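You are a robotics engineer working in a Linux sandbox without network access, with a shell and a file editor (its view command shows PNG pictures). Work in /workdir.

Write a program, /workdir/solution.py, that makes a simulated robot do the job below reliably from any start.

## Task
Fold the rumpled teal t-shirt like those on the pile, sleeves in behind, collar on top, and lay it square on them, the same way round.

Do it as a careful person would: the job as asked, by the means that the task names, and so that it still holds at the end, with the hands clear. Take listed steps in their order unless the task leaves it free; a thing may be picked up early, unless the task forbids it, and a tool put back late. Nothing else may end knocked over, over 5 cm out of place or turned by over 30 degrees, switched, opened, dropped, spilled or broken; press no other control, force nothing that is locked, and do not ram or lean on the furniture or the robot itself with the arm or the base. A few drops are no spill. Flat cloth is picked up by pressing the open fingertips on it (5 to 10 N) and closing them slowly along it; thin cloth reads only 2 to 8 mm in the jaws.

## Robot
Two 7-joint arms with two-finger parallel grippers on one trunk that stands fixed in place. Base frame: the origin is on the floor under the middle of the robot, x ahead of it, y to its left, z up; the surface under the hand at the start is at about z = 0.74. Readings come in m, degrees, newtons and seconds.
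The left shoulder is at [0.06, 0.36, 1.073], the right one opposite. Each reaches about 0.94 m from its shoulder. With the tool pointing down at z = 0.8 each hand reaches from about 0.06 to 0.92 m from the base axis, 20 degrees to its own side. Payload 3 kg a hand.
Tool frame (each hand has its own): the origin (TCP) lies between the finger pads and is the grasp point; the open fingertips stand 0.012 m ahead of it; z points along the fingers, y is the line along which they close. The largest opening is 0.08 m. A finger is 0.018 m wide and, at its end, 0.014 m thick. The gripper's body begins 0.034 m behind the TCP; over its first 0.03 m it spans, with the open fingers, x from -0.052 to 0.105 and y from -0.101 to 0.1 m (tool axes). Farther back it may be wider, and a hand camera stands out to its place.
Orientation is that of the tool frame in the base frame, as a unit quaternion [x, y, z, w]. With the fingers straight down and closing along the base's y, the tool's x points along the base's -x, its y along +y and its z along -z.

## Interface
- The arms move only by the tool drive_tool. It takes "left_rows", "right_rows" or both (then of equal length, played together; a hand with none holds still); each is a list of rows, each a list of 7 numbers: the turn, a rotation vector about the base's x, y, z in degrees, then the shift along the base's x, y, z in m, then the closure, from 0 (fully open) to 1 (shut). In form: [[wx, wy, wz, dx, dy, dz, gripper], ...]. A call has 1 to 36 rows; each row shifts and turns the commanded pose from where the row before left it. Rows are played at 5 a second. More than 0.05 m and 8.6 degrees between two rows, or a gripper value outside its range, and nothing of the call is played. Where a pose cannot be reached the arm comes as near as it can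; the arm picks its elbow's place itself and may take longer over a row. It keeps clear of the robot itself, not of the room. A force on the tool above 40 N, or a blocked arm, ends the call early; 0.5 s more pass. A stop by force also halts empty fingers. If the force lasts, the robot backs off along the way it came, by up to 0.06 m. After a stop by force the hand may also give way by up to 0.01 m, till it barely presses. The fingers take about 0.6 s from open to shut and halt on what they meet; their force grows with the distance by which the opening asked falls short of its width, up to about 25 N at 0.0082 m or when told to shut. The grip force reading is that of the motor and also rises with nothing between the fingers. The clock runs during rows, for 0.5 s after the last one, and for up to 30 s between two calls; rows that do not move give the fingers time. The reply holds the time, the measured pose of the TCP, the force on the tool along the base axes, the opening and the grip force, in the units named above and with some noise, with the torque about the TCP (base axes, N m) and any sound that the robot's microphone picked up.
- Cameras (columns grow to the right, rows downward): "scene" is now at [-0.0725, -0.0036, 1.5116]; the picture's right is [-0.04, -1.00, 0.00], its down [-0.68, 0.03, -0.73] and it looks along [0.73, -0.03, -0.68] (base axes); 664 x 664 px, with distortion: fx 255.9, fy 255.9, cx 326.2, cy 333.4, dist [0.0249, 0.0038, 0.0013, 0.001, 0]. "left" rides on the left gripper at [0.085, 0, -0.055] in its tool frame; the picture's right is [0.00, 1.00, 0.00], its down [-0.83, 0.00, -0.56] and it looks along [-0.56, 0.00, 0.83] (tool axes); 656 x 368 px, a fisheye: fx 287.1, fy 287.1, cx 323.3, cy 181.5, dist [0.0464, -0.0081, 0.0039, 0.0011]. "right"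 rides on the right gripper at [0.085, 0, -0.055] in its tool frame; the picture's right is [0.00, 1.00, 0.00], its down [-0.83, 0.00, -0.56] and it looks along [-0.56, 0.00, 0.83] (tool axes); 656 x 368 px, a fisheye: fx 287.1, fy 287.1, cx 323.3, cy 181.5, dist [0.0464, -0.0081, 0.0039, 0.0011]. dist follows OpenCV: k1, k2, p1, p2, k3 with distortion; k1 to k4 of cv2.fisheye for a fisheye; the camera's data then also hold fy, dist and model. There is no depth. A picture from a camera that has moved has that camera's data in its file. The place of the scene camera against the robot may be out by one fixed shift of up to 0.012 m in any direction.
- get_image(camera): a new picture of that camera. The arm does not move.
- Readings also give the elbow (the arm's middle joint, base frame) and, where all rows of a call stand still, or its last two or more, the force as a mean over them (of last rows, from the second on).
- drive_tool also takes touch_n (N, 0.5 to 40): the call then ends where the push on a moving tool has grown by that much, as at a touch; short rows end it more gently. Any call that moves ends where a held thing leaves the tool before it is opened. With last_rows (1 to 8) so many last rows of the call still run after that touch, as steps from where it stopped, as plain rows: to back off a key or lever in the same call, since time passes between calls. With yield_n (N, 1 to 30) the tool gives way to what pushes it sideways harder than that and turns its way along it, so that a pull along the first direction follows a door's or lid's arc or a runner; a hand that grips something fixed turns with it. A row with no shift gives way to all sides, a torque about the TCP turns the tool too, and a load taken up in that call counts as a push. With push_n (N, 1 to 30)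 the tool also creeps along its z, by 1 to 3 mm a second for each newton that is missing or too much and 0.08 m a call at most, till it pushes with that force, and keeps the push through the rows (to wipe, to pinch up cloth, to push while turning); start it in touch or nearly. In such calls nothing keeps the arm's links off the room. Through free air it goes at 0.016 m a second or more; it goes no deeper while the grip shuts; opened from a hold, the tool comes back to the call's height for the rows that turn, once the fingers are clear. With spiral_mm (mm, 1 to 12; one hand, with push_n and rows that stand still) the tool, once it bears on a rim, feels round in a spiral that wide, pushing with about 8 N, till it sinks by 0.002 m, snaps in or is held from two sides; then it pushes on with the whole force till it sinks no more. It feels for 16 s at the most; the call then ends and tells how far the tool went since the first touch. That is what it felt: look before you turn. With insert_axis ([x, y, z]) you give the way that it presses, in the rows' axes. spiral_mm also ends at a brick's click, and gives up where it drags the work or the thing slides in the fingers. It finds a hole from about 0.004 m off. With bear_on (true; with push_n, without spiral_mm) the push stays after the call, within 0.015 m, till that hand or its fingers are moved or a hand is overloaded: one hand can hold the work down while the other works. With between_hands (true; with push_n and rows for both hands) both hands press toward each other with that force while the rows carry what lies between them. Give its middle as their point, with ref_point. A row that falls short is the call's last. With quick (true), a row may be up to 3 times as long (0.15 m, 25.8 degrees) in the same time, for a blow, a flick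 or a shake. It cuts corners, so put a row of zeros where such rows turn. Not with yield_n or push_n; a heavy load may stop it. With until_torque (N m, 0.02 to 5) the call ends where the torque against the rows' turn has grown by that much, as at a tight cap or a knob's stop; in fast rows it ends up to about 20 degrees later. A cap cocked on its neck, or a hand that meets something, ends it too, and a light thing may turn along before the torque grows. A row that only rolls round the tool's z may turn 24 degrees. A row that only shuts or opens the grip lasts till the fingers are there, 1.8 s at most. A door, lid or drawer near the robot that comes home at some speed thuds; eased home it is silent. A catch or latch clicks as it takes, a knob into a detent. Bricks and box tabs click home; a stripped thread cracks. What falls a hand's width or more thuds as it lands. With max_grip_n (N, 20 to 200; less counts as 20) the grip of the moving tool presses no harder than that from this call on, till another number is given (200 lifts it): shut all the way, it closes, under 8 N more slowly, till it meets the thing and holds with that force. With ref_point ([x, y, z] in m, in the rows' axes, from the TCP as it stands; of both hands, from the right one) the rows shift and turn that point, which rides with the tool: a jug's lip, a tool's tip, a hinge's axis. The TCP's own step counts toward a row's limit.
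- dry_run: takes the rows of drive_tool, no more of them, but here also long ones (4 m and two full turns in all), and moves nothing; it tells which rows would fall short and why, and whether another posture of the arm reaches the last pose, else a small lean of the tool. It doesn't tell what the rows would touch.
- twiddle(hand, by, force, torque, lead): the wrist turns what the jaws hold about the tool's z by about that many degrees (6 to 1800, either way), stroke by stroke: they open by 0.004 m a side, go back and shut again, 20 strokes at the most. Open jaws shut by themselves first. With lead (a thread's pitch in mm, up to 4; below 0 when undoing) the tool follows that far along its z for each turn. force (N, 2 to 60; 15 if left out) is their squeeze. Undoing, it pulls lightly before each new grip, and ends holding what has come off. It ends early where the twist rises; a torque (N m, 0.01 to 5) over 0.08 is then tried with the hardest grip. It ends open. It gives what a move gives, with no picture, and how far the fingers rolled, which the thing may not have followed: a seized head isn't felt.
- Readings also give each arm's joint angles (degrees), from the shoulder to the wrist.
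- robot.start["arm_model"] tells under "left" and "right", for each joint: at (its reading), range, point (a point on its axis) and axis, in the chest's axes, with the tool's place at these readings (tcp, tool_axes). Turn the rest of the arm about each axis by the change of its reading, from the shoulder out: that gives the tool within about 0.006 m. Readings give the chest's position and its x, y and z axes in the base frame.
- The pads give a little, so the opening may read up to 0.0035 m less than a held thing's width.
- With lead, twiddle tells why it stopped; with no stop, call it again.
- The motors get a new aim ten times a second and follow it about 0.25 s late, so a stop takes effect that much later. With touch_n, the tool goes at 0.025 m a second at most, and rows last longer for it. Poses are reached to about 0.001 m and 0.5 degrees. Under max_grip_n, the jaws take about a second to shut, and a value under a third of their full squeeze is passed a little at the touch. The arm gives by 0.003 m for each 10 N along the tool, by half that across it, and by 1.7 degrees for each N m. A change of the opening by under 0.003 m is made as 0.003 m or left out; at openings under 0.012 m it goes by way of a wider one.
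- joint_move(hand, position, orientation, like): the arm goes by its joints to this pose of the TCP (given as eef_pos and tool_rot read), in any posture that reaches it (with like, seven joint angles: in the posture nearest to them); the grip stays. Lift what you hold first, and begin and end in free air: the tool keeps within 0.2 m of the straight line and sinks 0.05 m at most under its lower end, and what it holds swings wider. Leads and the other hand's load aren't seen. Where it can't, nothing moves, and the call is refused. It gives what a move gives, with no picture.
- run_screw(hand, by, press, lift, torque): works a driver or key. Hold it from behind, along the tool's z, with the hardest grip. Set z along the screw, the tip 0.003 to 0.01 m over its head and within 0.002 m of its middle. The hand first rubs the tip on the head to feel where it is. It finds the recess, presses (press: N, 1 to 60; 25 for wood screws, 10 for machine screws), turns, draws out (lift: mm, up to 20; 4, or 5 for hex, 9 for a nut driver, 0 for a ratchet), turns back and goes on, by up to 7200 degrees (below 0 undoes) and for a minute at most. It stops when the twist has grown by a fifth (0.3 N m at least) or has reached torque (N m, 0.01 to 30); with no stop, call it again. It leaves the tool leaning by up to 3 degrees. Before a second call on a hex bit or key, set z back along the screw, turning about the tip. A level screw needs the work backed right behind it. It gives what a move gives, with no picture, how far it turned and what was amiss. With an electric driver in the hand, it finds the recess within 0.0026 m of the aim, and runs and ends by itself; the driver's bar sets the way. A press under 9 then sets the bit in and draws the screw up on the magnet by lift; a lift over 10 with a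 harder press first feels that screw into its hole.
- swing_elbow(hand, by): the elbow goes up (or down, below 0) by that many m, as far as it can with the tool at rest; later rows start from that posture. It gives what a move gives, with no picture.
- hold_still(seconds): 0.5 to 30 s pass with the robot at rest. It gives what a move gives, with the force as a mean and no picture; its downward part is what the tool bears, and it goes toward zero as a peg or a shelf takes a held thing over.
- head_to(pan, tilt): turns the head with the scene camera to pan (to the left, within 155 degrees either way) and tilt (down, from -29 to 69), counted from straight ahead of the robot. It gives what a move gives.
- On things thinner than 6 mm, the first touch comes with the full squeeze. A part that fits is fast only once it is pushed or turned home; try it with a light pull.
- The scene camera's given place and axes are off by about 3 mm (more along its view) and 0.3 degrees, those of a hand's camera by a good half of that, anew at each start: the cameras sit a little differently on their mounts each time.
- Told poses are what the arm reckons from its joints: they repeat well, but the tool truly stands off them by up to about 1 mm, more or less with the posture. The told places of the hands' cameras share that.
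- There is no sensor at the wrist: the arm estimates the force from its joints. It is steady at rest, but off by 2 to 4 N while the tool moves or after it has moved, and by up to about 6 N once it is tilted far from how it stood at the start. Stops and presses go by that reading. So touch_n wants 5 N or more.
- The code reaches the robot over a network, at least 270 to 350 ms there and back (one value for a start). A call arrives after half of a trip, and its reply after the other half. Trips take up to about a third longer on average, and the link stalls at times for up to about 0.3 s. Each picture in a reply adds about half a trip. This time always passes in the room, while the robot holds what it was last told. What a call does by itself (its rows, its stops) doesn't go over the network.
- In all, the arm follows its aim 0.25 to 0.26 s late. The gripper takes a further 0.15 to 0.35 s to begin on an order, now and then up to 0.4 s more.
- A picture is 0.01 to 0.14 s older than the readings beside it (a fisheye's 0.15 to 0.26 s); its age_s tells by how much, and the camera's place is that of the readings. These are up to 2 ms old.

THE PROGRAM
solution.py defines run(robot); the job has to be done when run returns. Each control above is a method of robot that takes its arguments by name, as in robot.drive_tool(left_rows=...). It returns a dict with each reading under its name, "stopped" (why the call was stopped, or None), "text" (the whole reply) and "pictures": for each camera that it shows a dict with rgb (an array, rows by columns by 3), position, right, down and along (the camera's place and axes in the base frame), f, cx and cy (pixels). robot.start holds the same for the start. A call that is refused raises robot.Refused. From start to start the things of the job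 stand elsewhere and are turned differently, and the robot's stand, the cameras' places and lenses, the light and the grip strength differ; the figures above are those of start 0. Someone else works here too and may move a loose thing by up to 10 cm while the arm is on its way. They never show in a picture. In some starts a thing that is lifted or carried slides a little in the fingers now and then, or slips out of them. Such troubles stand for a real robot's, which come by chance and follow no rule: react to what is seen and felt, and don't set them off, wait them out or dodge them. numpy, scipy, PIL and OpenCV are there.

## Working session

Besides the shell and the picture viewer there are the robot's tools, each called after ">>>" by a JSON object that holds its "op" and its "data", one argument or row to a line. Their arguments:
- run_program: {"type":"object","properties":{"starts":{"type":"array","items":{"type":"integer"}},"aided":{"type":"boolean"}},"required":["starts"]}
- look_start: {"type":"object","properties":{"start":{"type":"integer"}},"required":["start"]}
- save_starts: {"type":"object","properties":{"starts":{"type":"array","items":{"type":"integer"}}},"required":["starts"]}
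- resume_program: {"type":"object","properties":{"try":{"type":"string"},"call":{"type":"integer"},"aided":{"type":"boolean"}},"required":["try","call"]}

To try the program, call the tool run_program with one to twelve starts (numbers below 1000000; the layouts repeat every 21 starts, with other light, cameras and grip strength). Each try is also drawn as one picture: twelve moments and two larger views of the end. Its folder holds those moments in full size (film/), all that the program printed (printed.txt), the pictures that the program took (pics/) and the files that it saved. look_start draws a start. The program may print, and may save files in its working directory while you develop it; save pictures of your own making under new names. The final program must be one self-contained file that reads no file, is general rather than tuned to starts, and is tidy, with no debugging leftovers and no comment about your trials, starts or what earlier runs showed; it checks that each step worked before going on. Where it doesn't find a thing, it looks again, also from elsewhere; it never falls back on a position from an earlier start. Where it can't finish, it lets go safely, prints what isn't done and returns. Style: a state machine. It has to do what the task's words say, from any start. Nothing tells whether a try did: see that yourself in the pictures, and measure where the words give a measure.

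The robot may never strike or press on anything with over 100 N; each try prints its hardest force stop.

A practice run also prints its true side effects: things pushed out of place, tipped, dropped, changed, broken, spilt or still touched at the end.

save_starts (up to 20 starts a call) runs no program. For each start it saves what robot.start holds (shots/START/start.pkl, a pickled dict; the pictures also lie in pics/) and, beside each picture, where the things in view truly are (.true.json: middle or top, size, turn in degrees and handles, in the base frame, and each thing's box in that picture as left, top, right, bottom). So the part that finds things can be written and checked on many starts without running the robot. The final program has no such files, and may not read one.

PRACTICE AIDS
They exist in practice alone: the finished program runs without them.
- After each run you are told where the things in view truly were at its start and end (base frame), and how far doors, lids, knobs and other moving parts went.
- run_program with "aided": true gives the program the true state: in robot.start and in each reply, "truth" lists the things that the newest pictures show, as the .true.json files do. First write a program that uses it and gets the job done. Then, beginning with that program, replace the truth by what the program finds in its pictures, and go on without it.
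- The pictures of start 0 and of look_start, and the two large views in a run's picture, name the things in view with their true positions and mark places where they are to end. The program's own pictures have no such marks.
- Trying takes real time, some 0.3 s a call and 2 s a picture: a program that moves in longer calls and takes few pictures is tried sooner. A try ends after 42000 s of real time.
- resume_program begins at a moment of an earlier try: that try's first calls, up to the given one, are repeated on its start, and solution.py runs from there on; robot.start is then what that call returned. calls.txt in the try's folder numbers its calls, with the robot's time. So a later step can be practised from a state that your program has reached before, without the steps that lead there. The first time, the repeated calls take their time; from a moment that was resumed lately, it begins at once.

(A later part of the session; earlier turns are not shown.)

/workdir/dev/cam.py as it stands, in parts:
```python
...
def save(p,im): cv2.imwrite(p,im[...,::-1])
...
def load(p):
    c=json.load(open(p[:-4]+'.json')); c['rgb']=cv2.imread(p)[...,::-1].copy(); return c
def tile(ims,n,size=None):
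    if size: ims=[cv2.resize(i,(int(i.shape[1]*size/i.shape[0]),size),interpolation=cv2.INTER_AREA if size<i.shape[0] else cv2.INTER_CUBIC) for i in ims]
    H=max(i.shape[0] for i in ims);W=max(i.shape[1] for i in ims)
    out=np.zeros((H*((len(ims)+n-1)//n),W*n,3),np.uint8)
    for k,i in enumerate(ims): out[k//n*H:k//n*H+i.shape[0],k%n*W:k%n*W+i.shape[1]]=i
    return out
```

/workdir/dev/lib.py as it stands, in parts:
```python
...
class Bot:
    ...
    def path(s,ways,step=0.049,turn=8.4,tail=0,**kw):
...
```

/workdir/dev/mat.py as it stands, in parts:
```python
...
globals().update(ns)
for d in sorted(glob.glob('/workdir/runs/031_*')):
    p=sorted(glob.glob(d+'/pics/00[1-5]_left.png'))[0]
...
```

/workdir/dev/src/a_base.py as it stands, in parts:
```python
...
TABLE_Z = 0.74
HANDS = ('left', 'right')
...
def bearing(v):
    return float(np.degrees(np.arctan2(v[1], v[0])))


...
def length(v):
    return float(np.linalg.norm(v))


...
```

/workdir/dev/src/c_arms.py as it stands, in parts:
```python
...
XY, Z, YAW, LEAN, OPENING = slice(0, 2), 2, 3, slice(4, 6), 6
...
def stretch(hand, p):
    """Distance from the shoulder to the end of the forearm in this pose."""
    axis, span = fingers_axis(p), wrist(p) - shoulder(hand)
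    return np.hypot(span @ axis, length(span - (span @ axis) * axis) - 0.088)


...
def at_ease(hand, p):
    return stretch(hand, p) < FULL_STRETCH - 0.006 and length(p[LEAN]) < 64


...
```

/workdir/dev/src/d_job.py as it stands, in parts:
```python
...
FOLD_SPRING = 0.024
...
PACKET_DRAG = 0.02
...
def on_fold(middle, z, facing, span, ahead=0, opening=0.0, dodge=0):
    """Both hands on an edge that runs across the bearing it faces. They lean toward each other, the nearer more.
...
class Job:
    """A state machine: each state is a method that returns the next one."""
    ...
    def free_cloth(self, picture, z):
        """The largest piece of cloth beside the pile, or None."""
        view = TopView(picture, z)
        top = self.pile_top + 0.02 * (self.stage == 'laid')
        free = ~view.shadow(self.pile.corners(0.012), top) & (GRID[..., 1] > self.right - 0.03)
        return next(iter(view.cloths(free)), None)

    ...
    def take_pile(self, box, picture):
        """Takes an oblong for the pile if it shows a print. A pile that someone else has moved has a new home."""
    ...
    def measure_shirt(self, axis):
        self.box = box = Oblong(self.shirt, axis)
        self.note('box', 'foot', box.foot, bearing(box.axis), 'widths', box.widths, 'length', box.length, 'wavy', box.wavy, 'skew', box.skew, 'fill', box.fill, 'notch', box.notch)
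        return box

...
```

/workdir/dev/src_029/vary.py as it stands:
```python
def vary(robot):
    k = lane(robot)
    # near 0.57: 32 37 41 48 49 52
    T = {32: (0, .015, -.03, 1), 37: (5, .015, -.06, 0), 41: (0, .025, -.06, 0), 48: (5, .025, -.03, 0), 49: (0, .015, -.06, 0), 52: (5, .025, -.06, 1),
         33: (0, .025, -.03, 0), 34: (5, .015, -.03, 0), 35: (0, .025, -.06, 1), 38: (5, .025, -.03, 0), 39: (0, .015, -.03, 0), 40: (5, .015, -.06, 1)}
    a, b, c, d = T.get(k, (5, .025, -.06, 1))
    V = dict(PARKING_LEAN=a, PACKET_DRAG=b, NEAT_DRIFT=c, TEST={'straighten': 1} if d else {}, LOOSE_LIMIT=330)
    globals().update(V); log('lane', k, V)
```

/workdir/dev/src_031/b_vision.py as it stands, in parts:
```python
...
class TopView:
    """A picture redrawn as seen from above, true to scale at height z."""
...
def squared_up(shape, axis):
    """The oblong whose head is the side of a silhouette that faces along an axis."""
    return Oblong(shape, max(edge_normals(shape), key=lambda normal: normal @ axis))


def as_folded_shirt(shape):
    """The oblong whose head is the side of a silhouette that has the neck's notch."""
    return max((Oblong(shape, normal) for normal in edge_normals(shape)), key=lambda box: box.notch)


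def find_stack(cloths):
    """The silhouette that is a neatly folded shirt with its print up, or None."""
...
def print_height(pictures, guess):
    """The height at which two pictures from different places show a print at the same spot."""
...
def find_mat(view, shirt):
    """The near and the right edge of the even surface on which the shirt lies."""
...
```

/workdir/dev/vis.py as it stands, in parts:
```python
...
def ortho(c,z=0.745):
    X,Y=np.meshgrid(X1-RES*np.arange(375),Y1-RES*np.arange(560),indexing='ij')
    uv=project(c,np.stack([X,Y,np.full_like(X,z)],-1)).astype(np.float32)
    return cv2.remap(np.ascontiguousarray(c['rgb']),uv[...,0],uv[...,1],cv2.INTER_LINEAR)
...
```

View /workdir/dev/o.png

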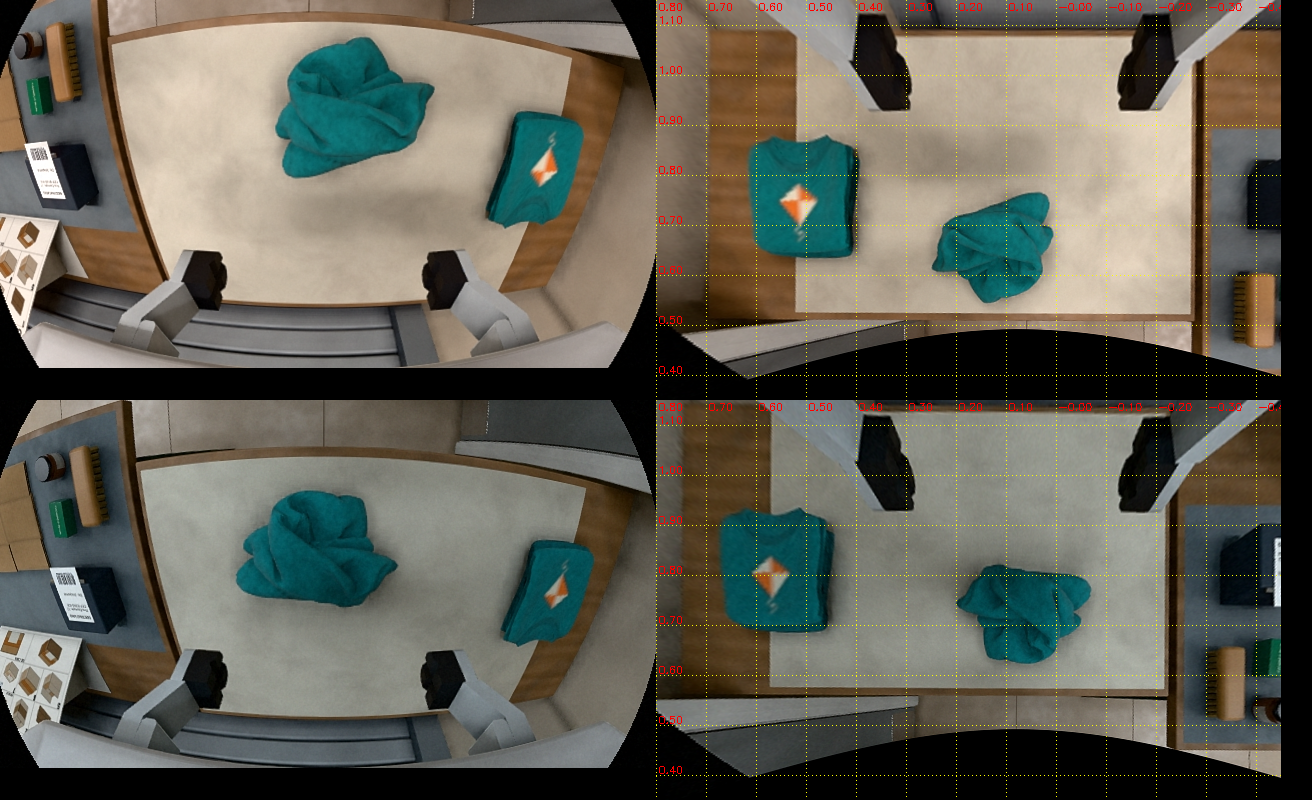

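```bash
cd /workdir; cat runs/031_start104/printed.txt; sed -n 95,135p runs/031_start104/calls.txt | tr '\n' ';'; ls runs/031_start104/pics | grep png | tr '\n' ' '; cat dev/fake2.py; cat dev/build.sh dev/final.sh; cat dev/lanes.py dev/vary.py
```

```text
Setback: the pile is out of reach
Setback: the pile is out of reach
Setback: the pile is out of reach
Setback: the pile is out of reach
Setback: the pile is out of reach
Setback: the pile is out of reach
Setback: the pile is out of reach
Setback: the pile is out of reach
Setback: the pile is out of reach
Not done: the shirt could not be folded in time.
95 267.2 s drive_tool;96 267.6 s get_image;97 271.2 s drive_tool;98 273.8 s joint_move;99 281.9 s drive_tool;100 283.9 s drive_tool;101 286.6 s joint_move;102 290.0 s drive_tool;103 290.3 s get_image;104 293.4 s drive_tool;105 293.7 s get_image;106 295.3 s drive_tool;107 295.7 s get_image;108 297.4 s drive_tool;109 297.8 s get_image;110 299.4 s drive_tool;111 299.8 s get_image;112 302.6 s drive_tool;113 310.9 s drive_tool;114 312.4 s drive_tool;115 316.8 s drive_tool;116 317.1 s get_image;117 320.5 s drive_tool;118 320.9 s get_image;119 321.9 s dry_run;120 325.8 s drive_tool;121 328.5 s drive_tool;122 331.1 s drive_tool;123 333.1 s drive_tool;124 341.5 s drive_tool;125 341.9 s get_image;126 342.5 s dry_run;127 345.4 s drive_tool;128 347.7 s drive_tool;129 350.3 s drive_tool;130 352.7 s drive_tool;131 361.3 s drive_tool;132 363.1 s drive_tool;133 363.5 s get_image;134 364.1 s dry_run;135 366.8 s drive_tool;000_left.png 000_right.png 000_scene.png 002_left.png 005_left.png 007_left.png 017_left.png 027_right.png 041_left.png 055_scene.png 059_left.png 071_scene.png 075_left.png 086_scene.png 089_left.png 099_left.png 111_left.png 123_right.png 125_left.png 134_left.png 136_right.png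 138_right.png 140_right.png 142_right.png 148_left.png 150_left.png 158_left.png 167_right.png 176_left.png 188_left.png 198_scene.png 201_left.png 211_scene.png 214_left.png 223_left.png 234_left.png 245_right.png 248_left.png 256_left.png 258_right.png 260_right.png 262_right.png 264_right.png 270_left.png 272_left.png 279_left.png 288_right.png 299_left.png 308_scene.png 311_left.png 320_scene.png 323_left.png 332_scene.png 335_left.png 343_left.png 354_left.png 365_right.png 368_left.png 375_left.png 377_right.png 379_right.png 382_right.png 384_right.png 389_left.png 391_left.png 399_left.png 408_right.png 418_left.png 426_left.png 434_left.png 445_left.png 452_left.png 460_left.png 471_left.png """kinematic stand-in with scripted silhouettes: crashes, row limits, reach, clearances"""
import numpy; numpy.set_printoptions(suppress=True,linewidth=200)
import pickle,sys,numpy as np,os,json,glob,cv2,time
from scipy.spatial.transform import Rotation as Rot
sys.path.insert(0,'/workdir/dev')
from cam import load
from ik import Arm
ARM={h:Arm(h) for h in('left','right')}
SRC=sys.argv[1]
class Fake:
    class Refused(Exception): pass
    def __init__(s,k,ns):
        s.ns=ns; s.k=k
        s.start=pickle.load(open(f'/workdir/shots/{k}/start.pkl','rb')); s.st=dict(s.start); s.st['stopped']=None; s.st['text']='time:'
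        s.first=load(glob.glob(f'/workdir/runs/005_start{k}/p01*.png')[0]); s.npic=0; s.rel={}; s.job=None; s.said=set(); s.gap={}; s.swings=[]
        s.yaw={h:0.0 for h in ('left','right')}
    def dry_run(s,**kw):
        s.st['time']+=.35; ok=True; ns=s.ns; Q={h:np.radians(s.st[h+'_joint angles']) for h in ARM}
        cur={h:[np.array(s.st[h+'_eef_pos']),Rot.from_quat(s.st[h+'_tool_rot'])] for h in ARM}
        for h in ARM:
            rows=kw.get(h+'_rows') or []; assert len(rows)<=36 and sum(np.linalg.norm(r[3:6]) for r in rows)<4 and sum(np.linalg.norm(r[:3]) for r in rows)<720
            for r in rows:
                cur[h][0]=cur[h][0]+r[3:6]; cur[h][1]=Rot.from_rotvec(r[:3],degrees=True)*cur[h][1]
                Q[h]=ARM[h].step(Q[h],cur[h][0],cur[h][1].as_matrix(),it=8)
                if np.linalg.norm(ARM[h].fk(Q[h])[0]-cur[h][0])>0.004: ok=False
        return {'text':'every row is in reach' if ok else 'short','stopped':None}
    def joint_move(s,hand,position,orientation,like):
        q=ARM[hand].step(np.radians(like),np.array(position),Rot.from_quat(orientation).as_matrix(),it=30)
        s.st[hand+'_joint angles']=np.degrees(q).tolist(); s.st[hand+'_elbow']=ARM[hand].fk(q)[2][3].tolist(); s.st['time']+=2; s.swings.append((s.state,hand[0],round(np.degrees(q[2])))); s.st['stopped']=None
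        return dict(s.st)
    def hold_still(s,seconds): s.st['time']+=seconds+.35; return dict(s.st)
    def get_image(s,camera):
        s.st['time']+=0.45; s.npic+=1
        if s.state=='survey':
            if s.st['left_eef_pos'][1]<0.3: return {'text':'','stopped':None,'pictures':{camera:s.first}}
            return {'text':'','stopped':None,'pictures':{camera:load(glob.glob(f'/workdir/runs/005_start{s.k}/p0[23]_tip_left.png')[0])}}
        if s.job.stage=='loose' and s.prev=='draw_nearer': return {'text':'','stopped':None,'pictures':{camera:{**s.first,'position':np.add(s.first['position'],[-0.04,-0.08,0]),'fake':1,'cam':camera}}}
        if s.job.stage=='loose' and s.prev=='survey': return {'text':'','stopped':None,'pictures':{camera:s.first}}
        return {'text':'','stopped':None,'pictures':{camera:{**s.first,'fake':1,'cam':camera}}}
    def warn(s,what,*a):
        key=(what,s.state,a[0])
        if key not in s.said: s.said.add(key); print('  ',s.k,s.state,what,*a)
    def drive_tool(s,**kw):
        ns=s.ns; J=s.job; cur={}
        for h in ('left','right'): cur[h]=[np.array(s.st[h+'_eef_pos']),Rot.from_quat(s.st[h+'_tool_rot'])]
        n=len(kw.get('left_rows') or kw['right_rows']); assert 1<=n<=36; stop=None
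        for i in range(n):
            P={}
            for h in cur:
                rows=kw.get(h+'_rows')
                if rows:
                    assert len(rows)==n; r=rows[i]
                    assert np.linalg.norm(r[:3])<=8.6 and np.linalg.norm(r[3:6])<=0.05 and 0<=r[6]<=1,r
                    cur[h][0]=cur[h][0]+r[3:6]; cur[h][1]=Rot.from_rotvec(r[:3],degrees=True)*cur[h][1]
                    if s.st[h+'_grip_width']<0.0061 and r[6]<0.99: s.rel[h]=cur[h][0][:2].copy()
                    s.st[h+'_grip_width']=max(0.006,0.08*(1-r[6]))
                p,R=cur[h]
                if 'touch_n' in kw and i==5 and p[2]>1: stop='the force changed by as much'
                if 'touch_n' in kw and p[2]<0.755 and rows: p[2]=0.755; stop='the force changed by as much'
                ax=R.apply([0,0,1]); lean=np.degrees(np.arccos(min(1,-ax[2])))*ax[:2]/max(1e-9,np.linalg.norm(ax[:2]))
                yaw=ns['bearing']((ns['leaning'](lean).inv()*R).apply([-1,0,0])); s.yaw[h]+=ns['wrap'](yaw-s.yaw[h])
                P[h]=q=ns['pose'](p[:2],p[2],s.yaw[h],lean)
                if not rows: continue
                jq=ARM[h].step(np.radians(s.st[h+'_joint angles']),p,R.as_matrix()); s.st[h+'_joint angles']=np.degrees(jq).tolist(); x,_,JP,_=ARM[h].fk(jq); s.st[h+'_elbow']=JP[3].tolist()
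                if np.linalg.norm(x-p)>0.006: s.warn('IK',h,np.round(q,3),np.round(np.degrees(jq)),round(np.linalg.norm(x-p),3))
                if h=='left' and J and J.home is not None:
                    py=J.home.centre[1]; hx=J.home.centre[0]+0.011-0.373; e=JP[3]; seg=e+np.linspace(0,1,24)[:,None]*(JP[5]-e); near=seg[np.abs(seg[:,0]-hx)<0.03]
                    m=min(py+0.10-0.13-e[1], np.hypot(max(0,abs(e[0]-hx)-0.065),max(0,py+0.04-0.13-e[1]))+min(0,py+0.04-0.13-e[1])*(abs(e[0]-hx)<0.065), py+0.04-0.09-near[:,1].max(initial=-1))
                    if m<s.gap.get(s.state,(9,))[0]: s.gap[s.state]=(round(float(m),3),np.round(e[:2],2).tolist(),np.round(p,2).tolist(),round(np.degrees(jq[2])))
                sp=ns['stretch'](h,q)
                if sp>0.708: s.warn('REACH',h,round(sp,3),np.round(q,3))
                if not -205<ns['SIDE'][h]*(q[3]-ns['heading'](h,q[:2]))<115: s.warn('YAW',h,np.round(q,3))
                body=p+R.apply([[x,y,z] for x,y in((.105,.03),(.105,-.03),(-.04,.1),(-.04,-.1),(.03,.1),(.03,-.1)) for z in (-.034,)]+[[x,y,-.2] for x,y in((.07,0),(-.07,0),(0,.07),(0,-.07))])
                if J and J.pile is not None:
                    if (body[body[:,0]>J.near-0.03][:,2]<0.743).any(): s.warn('TABLE',h,np.round(q,3),round(body[:,2].min(),3))
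                    if ((body[:,0]<J.near+0.0)&(body[:,1]>(J.home or J.pile).centre[1]+0.05)).any(): s.warn('DOOR',h,np.round(q,3))
                    if not J.clear_of_pile(q): s.warn('PILE',h,np.round(q,3))
            if ns['clearance'](P)<0.11: s.warn('CLOSE','',round(ns['clearance'](P),3),np.round(P['left'],2),np.round(P['right'],2))
            s.st['time']+=0.2
            if stop: break
        for h in cur: s.st[h+'_eef_pos']=cur[h][0].tolist(); s.st[h+'_tool_rot']=cur[h][1].as_quat().tolist()
        s.st['time']+=0.9; s.st['stopped']=stop
        return dict(s.st)
def scripted(f,ns):
    J=f.job; H=ns['HALF_SHIRT']; whole=np.vstack([H,H[::-1]*[-1,1]]); lo=ns['left_of']; tw=ns['towards']
    if f.state=='trail':
        a=J.arms.aim[J.lead][:2]; d=tw(a,np.array([J.near+0.06,J.middle-0.19*ns['SIDE'][J.lead]])); L=0.36 if J.trailed<1+f.k%2 else 0.46
        return [np.array([a,a+d*L/2+lo(d)*.06,a+d*L,a+d*L/2-lo(d)*.06])]
    if f.prev=='draw_nearer':
        a=f.rel['left']; return [np.array([a+[0,-.02],a+[.05,.15],a+[0,.22],a+[-.1,.15]])]
    if f.prev=='spread':
        h='left' if f.k//2%2 else 'right'; a,b=f.rel[h],f.rel[ns['OTHER'][h]]
        A,B=np.array([.142,.42]),np.array([-.233,.122]); d=tw(A,B); loc=np.c_[(whole-A)@d,(whole-A)@lo(d)]
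        e=tw(a,b); n=lo(e)*-np.sign(lo(e)[0]); out=[]
        for sg in (1,-1):
            Q=loc*[1,sg]; C=[]
            for p,q in zip(Q,np.roll(Q,-1,0)):
                if p[1]>=0: C.append(p)
                if p[1]*q[1]<0: C.append(p+(q-p)*p[1]/(p[1]-q[1]))
            C=np.array(C); out.append(a+C[:,:1]*e+C[:,1:]*n)
        return out
    if f.prev=='fold_far_side' or f.state=='fold_far_side':
        sl=J.sleeve_hand; e=ns['SIDE'][sl]; c=max(J.near+0.225,0.76); y=f.rel.get(sl,np.zeros(2))[1]+e*0.124
        w=whole.copy(); w[:,0]=np.minimum(w[:,0],0.0925)
        return [np.c_[c+w[:,0],y-e*w[:,1]]]
    if J.stage in('turned','laid'):
        a=J.home.axis; c=lo(a)*0.088; p=J.parking if J.stage=='turned' else J.pile.foot+(0.025*a if not getattr(f,"tb",0) and f.k%4==1 else 0)
        f.mark=p+0.118*a
        return [np.array([p+c,p-c,p-c+0.232*a,p+c+0.232*a])]
    e=J.collar_way; hy=f.hem=(f.rel['right' if e>0 else 'left'][1]-e*0.014) if f.prev=='fold_near_side' else f.hem; x=max(J.near+0.012,0.545)+0.083
    w=whole.copy(); w[:,0]=np.clip(w[:,0],-0.083,0.083)
    if f.prev=='fold_in_half': w[:,1]=np.minimum(w[:,1],0.228); hy=f.rel['left'][1]-e*0.41
    return [np.c_[x+w[:,0],hy+e*(0.434-w[:,1])]]
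os.makedirs('/tmp/fk',exist_ok=True); os.chdir('/tmp/fk')
for k in map(int,sys.argv[2:]):
    ns={}; exec(compile(open(SRC).read(),'solution.py','exec'),ns); f=Fake(k,ns); f.state=f.prev=None
    TV=ns['TopView']; init=TV.__init__
    def fake_init(self,picture,z):
        init(self,picture,z)
        if 'fake' not in picture: return
        self.teal&=False; self.orange&=False; m=np.zeros(self.teal.shape,np.uint8); f.mark=None
        for P in scripted(f,ns): cv2.fillPoly(m,[np.round(ns['to_cells'](P)[:,::-1]).astype(np.int32)],1)
        self.teal|=m>0
        for p in (f.mark, f.job.pile_print if f.job.stage!='laid' else None):
            if p is not None: self.orange|=np.linalg.norm(ns['GRID']-p,axis=-1)<0.02
        if picture['cam']=='scene' and f.k%3==0 and f.flips==1: self.orange|=m>0
    TV.__init__=fake_init; f.flips=0
    DJ=ns['DevJob']; note=DJ.note; ph=ns['print_height']
    def flp(s,place):
        import copy
        s.look_at_pile(place); p=copy.copy(s.pile); d=place-p.centre; p.centre=p.centre+d; p.foot=p.foot+d; s.pile=p; s.pile_print=p.centre-[0.019,0]
    DJ.locate_pile=flp
    ns['print_height']=lambda pics,g: ph(pics,g) if f.state=='survey' else 0.79
    def nt(s,*w):
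        f.job=s
        if w[0]=='state':
            if f.state not in('inspect','choose'): f.prev=f.state
            f.tb=getattr(f,"tb",0)+(w[1]=="take_back"); f.state=w[1]; f.flips+=w[1]=='fold_far_side'
        note(s,*w)
    DJ.note=nt; t=time.process_time(); ns['run'](f); print(k,'time %.0f'%f.st['time'],'cpu %.1f'%(time.process_time()-t),f.state,f.swings,''.join('\n      %s %s'%(k,v) for k,v in f.gap.items() if v[0]<0.035))
    os.system(f'cp log.txt log{k}.txt')
cd /workdir/dev; cat src/a_base.py src/b_vision.py src/c_arms.py src/d_job.py src/z_dev.py lanes.py vary.py > ../solution.py
cd /workdir/dev; python3 - <<'P'
import re
s=''.join(open('src/'+f).read() for f in ('a_base.py','b_vision.py','c_arms.py','d_job.py'))
s=s.replace("    def note(self, *words):\n        pass\n\n","")
s=''.join(l for l in s.splitlines(True) if not l.lstrip().startswith('self.note('))
assert 'note' not in s
open('/workdir/dev/final.py','w').write(s.rstrip('\n')+'\n')
P
LANES={(0.535, 0.358, 1.053, 0.508, -0.131, 1.03): 3, (0.525, 0.38, 1.033, 0.617, -0.195, 1.028): 39, (0.462, 0.298, 1.041, 0.654, -0.188, 1.032): 33, (0.642, 0.249, 1.02, 0.564, -0.232, 1.025): 8, (0.612, 0.335, 1.003, 0.573, -0.244, 1.036): 42, (0.574, 0.366, 1.043, 0.551, -0.134, 1.017): 5, (0.564, 0.209, 1.01, 0.534, -0.272, 1.082): 17, (0.483, 0.264, 1.093, 0.503, -0.259, 1.016): 35, (0.483, 0.21, 1.071, 0.594, -0.205, 1.082): 21, (0.6, 0.341, 1.084, 0.528, -0.258, 1.094): 9, (0.587, 0.355, 1.034, 0.538, -0.15, 1.048): 48, (0.59, 0.237, 1.08, 0.646, -0.236, 1.08): 2, (0.47, 0.24, 1.02, 0.66, -0.212, 1.054): 11, (0.574, 0.26, 1.056, 0.621, -0.195, 1.003): 13, (0.504, 0.353, 1.054, 0.643, -0.108, 1.068): 6, (0.47, 0.267, 1.037, 0.619, -0.231, 1.004): 14, (0.516, 0.394, 1.091, 0.518, -0.094, 1.0): 19, (0.586, 0.245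, 1.075, 0.488, -0.183, 1.06): 49, (0.623, 0.307, 1.068, 0.557, -0.252, 1.072): 52, (0.508, 0.377, 1.088, 0.528, -0.19, 1.065): 41, (0.576, 0.264, 1.066, 0.567, -0.224, 1.046): 7, (0.514, 0.322, 1.01, 0.546, -0.141, 1.062): 0, (0.496, 0.294, 1.027, 0.66, -0.221, 1.035): 22, (0.51, 0.247, 1.079, 0.56, -0.154, 1.069): 20, (0.488, 0.168, 1.081, 0.652, -0.224, 1.032): 10, (0.488, 0.295, 1.042, 0.639, -0.126, 1.014): 18, (0.525, 0.233, 1.066, 0.587, -0.242, 1.03): 15, (0.501, 0.284, 1.036, 0.611, -0.177, 1.097): 32, (0.548, 0.293, 1.063, 0.65, -0.146, 1.04): 37, (0.465, 0.254, 1.054, 0.616, -0.137, 1.038): 12, (0.478, 0.246, 1.095, 0.501, -0.182, 1.092): 16, (0.449, 0.25, 1.034, 0.599, -0.124, 1.05): 4, (0.458, 0.238, 1.099, 0.603, -0.136, 1.078): 40, (0.57, 0.274, 1.002, 0.611, -0.213, 1.023): 38, (0.433, 0.313, 1.068, 0.498, -0.17, 0.996): 1, (0.581, 0.25, 1.012, 0.516, -0.253, 1.096): 34}
def lane(robot):
    v=np.array(list(robot.start['left_eef_pos'])+list(robot.start['right_eef_pos']))
    return min(LANES.items(),key=lambda kv:np.linalg.norm(np.array(kv[0])-v))[1]
def vary(robot):
    globals().update(TEST={'straighten': 1} if lane(robot) % 3 == 0 else {})
```

```bash
cd /workdir/dev; cat > r104.py <<'E'
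import sys, glob, json, re, numpy as np, cv2, pickle
sys.path.insert(0,'/workdir/dev')
import cam
np.set_printoptions(suppress=True,precision=3,linewidth=200)
ns={}
exec(''.join(open('src/'+f).read() for f in ('a_base.py','b_vision.py','c_arms.py','d_job.py')), ns)
globals().update(ns)
def go(run, over, close, pairs):
    D='/workdir/runs/%s/pics/'%run
    L=lambda n: cam.load(glob.glob(D+'%03d_*.png'%n)[0])
    J=Job.__new__(Job); J.note=lambda *a:None; J.home=None; J.pushed=False; J.stage='turned'; J.misses=0
    o=L(over); c=L(close)
    cloths=[x for x in TopView(o,TABLE_Z+0.02).cloths() if x.area>0.02]; st=find_stack(cloths)
    J.near,J.right=find_mat(TopView(o,TABLE_Z),next(x for x in cloths if x is not st))
    J.pile_top=print_height([o,c],st.centre)+0.01
    st=find_stack([x for x in TopView(c,J.pile_top-0.018).cloths() if length(x.centre-st.centre)<0.15]); J.take_pile(as_folded_shirt(st),c)
    print('home',J.home.centre,bearing(J.home.axis),J.home.length,J.home.widths,'top',J.pile_top,'dock',J.dock,'parking',J.parking)
    J.pushed=True
    for a,b in pairs:
        p=L(a); view=TopView(p,J.pile_top-0.018)
        boxes=[squared_up(x,J.home.axis) for x in view.cloths() if 0.025<x.area<0.06]
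        J.take_pile(max((x for x in boxes if x.fill>0.8),key=lambda x:x.centre[1]),p)
        J.shirt=J.free_cloth(L(b),TABLE_Z+0.008); box=J.measure_shirt(J.home.axis); pile=J.pile
        print('pile',pile.centre,round(bearing(pile.axis),1),'box',box.foot,round(bearing(box.axis),1),box.length,box.widths)
        foot=pile.centre-box.length/2*pile.axis; axis=pile.axis; level=J.pile_top
        inset=0.03; end=foot+(inset+FOLD_SPRING)*axis; span,drop=max(box.widths[0]-0.036,0.125),box.length-0.015
        for drag in PACKET_DRAG-0.01*np.arange(9):
            f=on_fold(end+(drop+drag)*axis,level+drop+0.025,bearing(axis),span,0)
            print('   %.3f'%drag,*[(f[h][:3],round(length(f[h][LEAN])),round(stretch(h,f[h]),3),at_ease(h,f[h])) for h in HANDS])
if __name__=='__main__':
    go('031_start104',2,5,[(134,136),(256,258),(375,377)])
E
python3 r104.py; ls /workdir/runs/031_start111/pics | grep png | tr '\n' ' '
```

```text
home [0.8   0.537] 1.4881137606766595 0.22506932440319577 [0.176 0.186] top 0.7789531744829867 dock [0.696 0.212] parking [ 0.594 -0.088]
pile [0.708 0.214] 2.4 box [ 0.584 -0.089] 3.8 0.23392182798641514 [0.186 0.185]
   0.020 (array([0.881, 0.297, 1.023]), 26, np.float64(0.694), True) (array([0.887, 0.147, 1.023]), 66, np.float64(0.747), np.False_)
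   0.010 (array([0.871, 0.296, 1.023]), 25, np.float64(0.691), True) (array([0.877, 0.146, 1.023]), 66, np.float64(0.738), np.False_)
   0.000 (array([0.861, 0.296, 1.023]), 24, np.float64(0.688), True) (array([0.867, 0.146, 1.023]), 66, np.float64(0.729), np.False_)
   -0.010 (array([0.851, 0.295, 1.023]), 22, np.float64(0.692), True) (array([0.857, 0.145, 1.023]), 66, np.float64(0.721), np.False_)
   -0.020 (array([0.841, 0.295, 1.023]), 21, np.float64(0.69), True) (array([0.847, 0.145, 1.023]), 66, np.float64(0.712), np.False_)
   -0.030 (array([0.831, 0.294, 1.023]), 20, np.float64(0.695), True) (array([0.837, 0.145, 1.023]), 66, np.float64(0.703), np.False_)
   -0.040 (array([0.821, 0.294, 1.023]), 20, np.float64(0.685), True) (array([0.827, 0.144, 1.023]), 66, np.float64(0.695), False)
   -0.050 (array([0.811, 0.294, 1.023]), 20, np.float64(0.675), True) (array([0.817, 0.144, 1.023]), 55, np.float64(0.694), True)
   -0.060 (array([0.801, 0.293, 1.023]), 20, np.float64(0.666), True) (array([0.807, 0.143, 1.023]), 49, np.float64(0.693), True)
pile [0.708 0.216] 1.1 box [ 0.592 -0.086] 0.9 0.23805001115154983 [0.181 0.18 ]
   0.020 (array([0.885, 0.291, 1.027]), 27, np.float64(0.693), True) (array([0.888, 0.147, 1.027]), 66, np.float64(0.747), np.False_)
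   0.010 (array([0.875, 0.291, 1.027]), 26, np.float64(0.69), True) (array([0.878, 0.147, 1.027]), 66, np.float64(0.738), np.False_)
   0.000 (array([0.865, 0.291, 1.027]), 23, np.float64(0.694), True) (array([0.868, 0.146, 1.027]), 66, np.float64(0.73), np.False_)
   -0.010 (array([0.855, 0.291, 1.027]), 22, np.float64(0.691), True) (array([0.858, 0.146, 1.027]), 66, np.float64(0.721), np.False_)
   -0.020 (array([0.845, 0.291, 1.027]), 22, np.float64(0.689), True) (array([0.848, 0.146, 1.027]), 67, np.float64(0.713), np.False_)
   -0.030 (array([0.835, 0.29 , 1.027]), 20, np.float64(0.694), True) (array([0.838, 0.146, 1.027]), 67, np.float64(0.704), np.False_)
   -0.040 (array([0.825, 0.29 , 1.027]), 20, np.float64(0.691), True) (array([0.828, 0.146, 1.027]), 67, np.float64(0.696), False)
   -0.050 (array([0.815, 0.29 , 1.027]), 20, np.float64(0.682), True) (array([0.818, 0.145, 1.027]), 55, np.float64(0.694), True)
   -0.060 (array([0.805, 0.29 , 1.027]), 20, np.float64(0.672), True) (array([0.808, 0.145, 1.027]), 50, np.float64(0.694), True)
pile [0.705 0.215] 1.3 box [ 0.58  -0.089] 6.5 0.23517306044160913 [0.179 0.19 ]
   0.020 (array([0.88 , 0.291, 1.024]), 26, np.float64(0.694), True) (array([0.883, 0.148, 1.024]), 66, np.float64(0.743), np.False_)
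   0.010 (array([0.87 , 0.291, 1.024]), 25, np.float64(0.691), True) (array([0.873, 0.147, 1.024]), 66, np.float64(0.735), np.False_)
   0.000 (array([0.86 , 0.29 , 1.024]), 24, np.float64(0.688), True) (array([0.863, 0.147, 1.024]), 66, np.float64(0.726), np.False_)
   -0.010 (array([0.85 , 0.29 , 1.024]), 22, np.float64(0.692), True) (array([0.853, 0.147, 1.024]), 66, np.float64(0.718), np.False_)
   -0.020 (array([0.84 , 0.29 , 1.024]), 21, np.float64(0.69), True) (array([0.843, 0.147, 1.024]), 67, np.float64(0.709), np.False_)
   -0.030 (array([0.83 , 0.29 , 1.024]), 21, np.float64(0.688), True) (array([0.833, 0.146, 1.024]), 67, np.float64(0.701), np.False_)
   -0.040 (array([0.82 , 0.289, 1.024]), 20, np.float64(0.685), True) (array([0.823, 0.146, 1.024]), 61, np.float64(0.694), True)
   -0.050 (array([0.81 , 0.289, 1.024]), 20, np.float64(0.676), True) (array([0.813, 0.146, 1.024]), 53, np.float64(0.693), True)
   -0.060 (array([0.8  , 0.289, 1.024]), 20, np.float64(0.666), True) (array([0.803, 0.146, 1.024]), 48, np.float64(0.693), True)
000_left.png 000_right.png 000_scene.png 002_left.png 005_left.png 007_left.png 017_left.png 026_left.png 036_right.png 050_left.png 063_scene.png 067_left.png 078_scene.png 081_left.png 093_scene.png 096_left.png 107_scene.png 110_left.png 121_scene.png 124_left.png 134_left.png 144_left.png 156_right.png 158_left.png 167_left.png 169_right.png 180_left.png 183_right.png 189_left.png 
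```

```bash
cd /workdir/dev; cat > r2.py <<'E'
from r104 import *
import io, contextlib
ims=[]
for d in sorted(glob.glob('/workdir/runs/031_*')):
    if d[-3:] in ('104','110'): continue
    names=[p.split('/')[-1][:-4] for p in sorted(glob.glob(d+'/pics/*.png'))]
    # last two right pictures: front before lay, overview after lay
    r=[i for i,n in enumerate(names) if n.endswith('right')]
    front=r[-2]; over=r[-1]
    num=lambda i:int(names[i][:3])
    buf=io.StringIO()
    with contextlib.redirect_stdout(buf): go(d.split('/')[-1],num(3),num(4),[(num(front-1),num(front))])
    L=buf.getvalue().splitlines()
    ok=next(l for l in L[2:] if l.count('True')==2)
    print(d[-3:],L[0][:22],L[1],ok.split()[0],ok[-62:])
    c=cam.load(d+'/pics/'+names[over-1]+'.png'); x,y=c['position'][:2]
    im=cam.ortho(c,0.795,x+0.085-0.16,x+0.085+0.16,y+0.03-0.14,y+0.03+0.14,0.001); cv2.putText(im,d[-3:]+' '+ok.split()[0],(5,15),0,0.5,(255,0,0),1)
    ims.append(im[:320,:280])
cam.save('o.png',cam.tile(ims,5))
E
python3 r2.py
```

```text
100 home [0.797 0.488] 1.3 pile [0.688 0.16 ] 2.0 box [ 0.598 -0.143] 1.3 0.2225830883334137 [0.172 0.2  ] 0.010 e) (array([0.85 , 0.097, 1.017]), 58, np.float64(0.694), True)
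101 home [0.746 0.44 ] 1.8 pile [0.66  0.153] 2.5 box [ 0.536 -0.146] 4.5 0.22776381233561804 [0.184 0.2  ] 0.020 e) (array([0.836, 0.087, 1.023]), 46, np.float64(0.693), True)
102 home [0.748 0.536] 1.6 pile [0.66  0.202] 2.1 box [ 0.524 -0.101] 5.1 0.22361791800461575 [0.18  0.175] 0.010 e) (array([0.823, 0.135, 1.016]), 55, np.float64(0.694), True)
103 home [0.748 0.536] 1.7 pile [0.663 0.205] 2.2 box [ 0.524 -0.094] 1.5 0.2182088419627414 [0.182 0.181] 0.010 e) (array([0.824, 0.138, 1.012]), 57, np.float64(0.694), True)
105 home [0.797 0.487] 1.4 pile [0.689 0.155] 1.9 box [ 0.574 -0.144] 0.8 0.22816582756887788 [0.178 0.191] 0.010 e) (array([0.854, 0.089, 1.021]), 58, np.float64(0.694), True)
106 home [0.748 0.54 ] 1.9 pile [0.659 0.213] 2.2 box [ 0.53  -0.092] 7.2 0.2403017353895172 [0.176 0.178] 0.000 e) (array([0.82 , 0.149, 1.034]), 59, np.float64(0.695), True)
107 home [0.746 0.436] 1.7 pile [0.657 0.15 ] 2.3 box [ 0.518 -0.15 ] 1.2 0.23445492588124828 [0.188 0.178] 0.020 e) (array([0.837, 0.081, 1.029]), 46, np.float64(0.691), True)
108 home [0.747 0.535] 1.6 pile [0.659 0.2  ] 2.0 box [ 0.528 -0.095] 1.4 0.23070301173306448 [0.18 0.17] 0.010 e) (array([0.826, 0.133, 1.026]), 57, np.float64(0.693), True)
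109 home [0.749 0.536] 1.8 pile [0.661 0.205] 2.3 box [ 0.521 -0.095] 5.6 0.23613121703102008 [0.187 0.182] 0.010 e) (array([0.831, 0.136, 1.032]), 62, np.float64(0.694), True)
111 home [0.796 0.539] 1.5 pile [0.701 0.214] 2.5 box [ 0.578 -0.087] 0.7 0.22005997288690957 [0.185 0.191] -0.030 e) (array([0.823, 0.145, 1.015]), 60, np.float64(0.694), True)
```

View /workdir/dev/o.png

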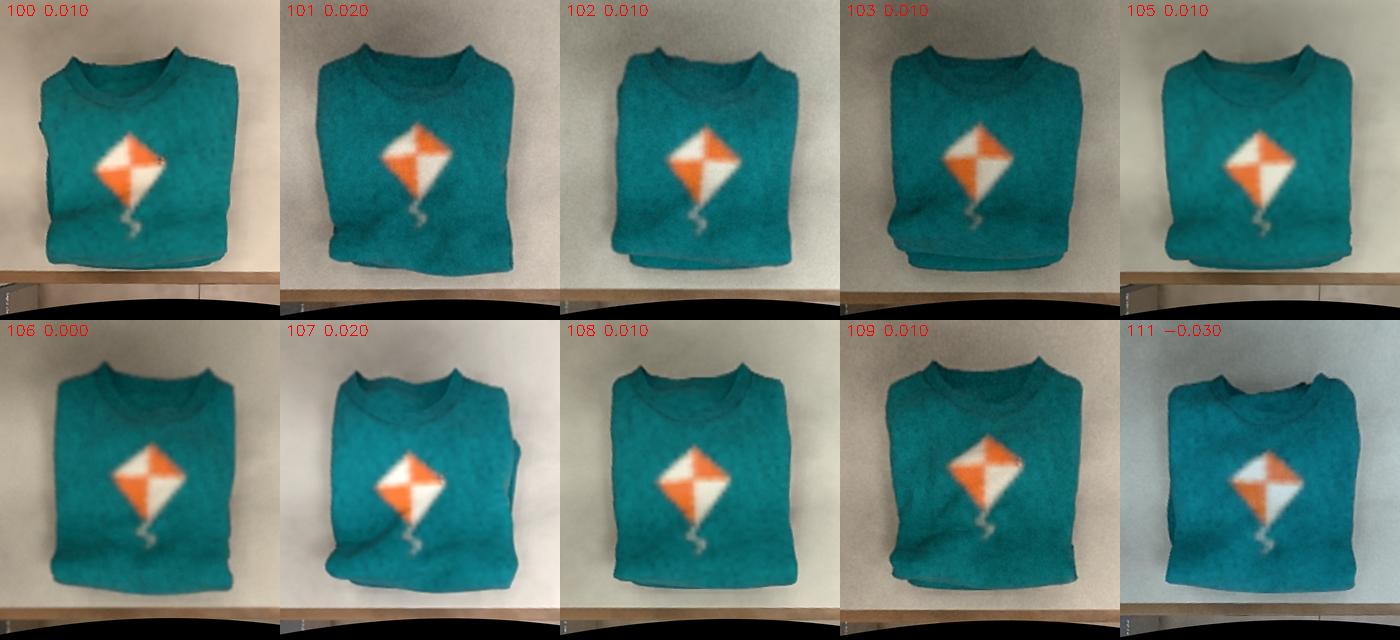

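```bash
cd /workdir/runs/031_start110; sed -n 40,200p calls.txt | tr '\n' ';'; ls . film; ls pics | grep png | tr '\n' ' '; python3 - <<'E'
import sys,glob,json; sys.path.insert(0,'/workdir/dev')
import cam,cv2
fs=sorted(glob.glob('film/*.png'))
print(fs)
cam.save('/workdir/dev/o.png',cam.tile([cv2.imread(f)[...,::-1] for f in fs[-4:]],2,480))
for p in sorted(glob.glob('pics/*.json')): print(p,json.load(open(p))['position'])
E
```

```text
40 83.8 s drive_tool;41 85.0 s drive_tool;42 87.1 s drive_tool;43 90.8 s drive_tool;44 93.4 s drive_tool;45 93.8 s get_image;46 96.5 s drive_tool;47 96.9 s get_image;48 100.8 s drive_tool;49 104.9 s drive_tool;50 105.3 s get_image;51 106.1 s dry_run;52 109.0 s drive_tool;53 111.6 s drive_tool;54 114.6 s drive_tool;55 116.0 s drive_tool;56 117.8 s joint_move;57 126.7 s drive_tool;58 129.2 s drive_tool;59 129.6 s get_image;60 130.2 s dry_run;61 132.8 s drive_tool;62 135.0 s drive_tool;63 137.6 s drive_tool;64 140.0 s drive_tool;65 141.9 s joint_move;66 146.3 s drive_tool;67 147.3 s drive_tool;68 149.2 s drive_tool;69 150.8 s drive_tool;70 152.5 s drive_tool;71 153.6 s drive_tool;72 154.7 s drive_tool;73 155.8 s drive_tool;74 157.0 s drive_tool;75 158.1 s drive_tool;76 159.3 s drive_tool;77 160.3 s drive_tool;78 161.4 s drive_tool;79 162.5 s drive_tool;80 163.6 s drive_tool;.:
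calls.txt
film
film.png
pics
printed.txt
solution.py

film:
00_0s.png
01_16s.png
02_29s.png
03_45s.png
04_58s.png
05_71s.png
06_91s.png
07_105s.png
08_118s.png
09_135s.png
10_155s.png
11_164s.png
000_left.png 000_right.png 000_scene.png 002_left.png 006_left.png 008_left.png 024_left.png 033_left.png 049_left.png 058_left.png 061_left.png 065_left.png 077_right.png ['film/00_0s.png', 'film/01_16s.png', 'film/02_29s.png', 'film/03_45s.png', 'film/04_58s.png', 'film/05_71s.png', 'film/06_91s.png', 'film/07_105s.png', 'film/08_118s.png', 'film/09_135s.png', 'film/10_155s.png', 'film/11_164s.png']
pics/000_left.json [0.5201, 0.2535, 1.0866]
pics/000_right.json [0.5236, -0.1999, 1.14]
pics/000_scene.json [-0.0776, 0.0211, 1.5071]
pics/002_left.json [0.5632, 0.0792, 1.1656]
pics/006_left.json [0.6601, 0.4552, 1.1158]
pics/008_left.json [0.5566, 0.2279, 1.1655]
pics/024_left.json [0.5575, 0.2288, 1.1663]
pics/033_left.json [0.5572, 0.2296, 1.1644]
pics/049_left.json [0.5567, 0.2288, 1.1656]
pics/058_left.json [0.5576, 0.229, 1.1657]
pics/061_left.json [0.6637, 0.4575, 1.1158]
pics/065_left.json [0.5568, 0.2217, 1.1652]
pics/077_right.json [0.5568, 0.1022, 1.1668]
```

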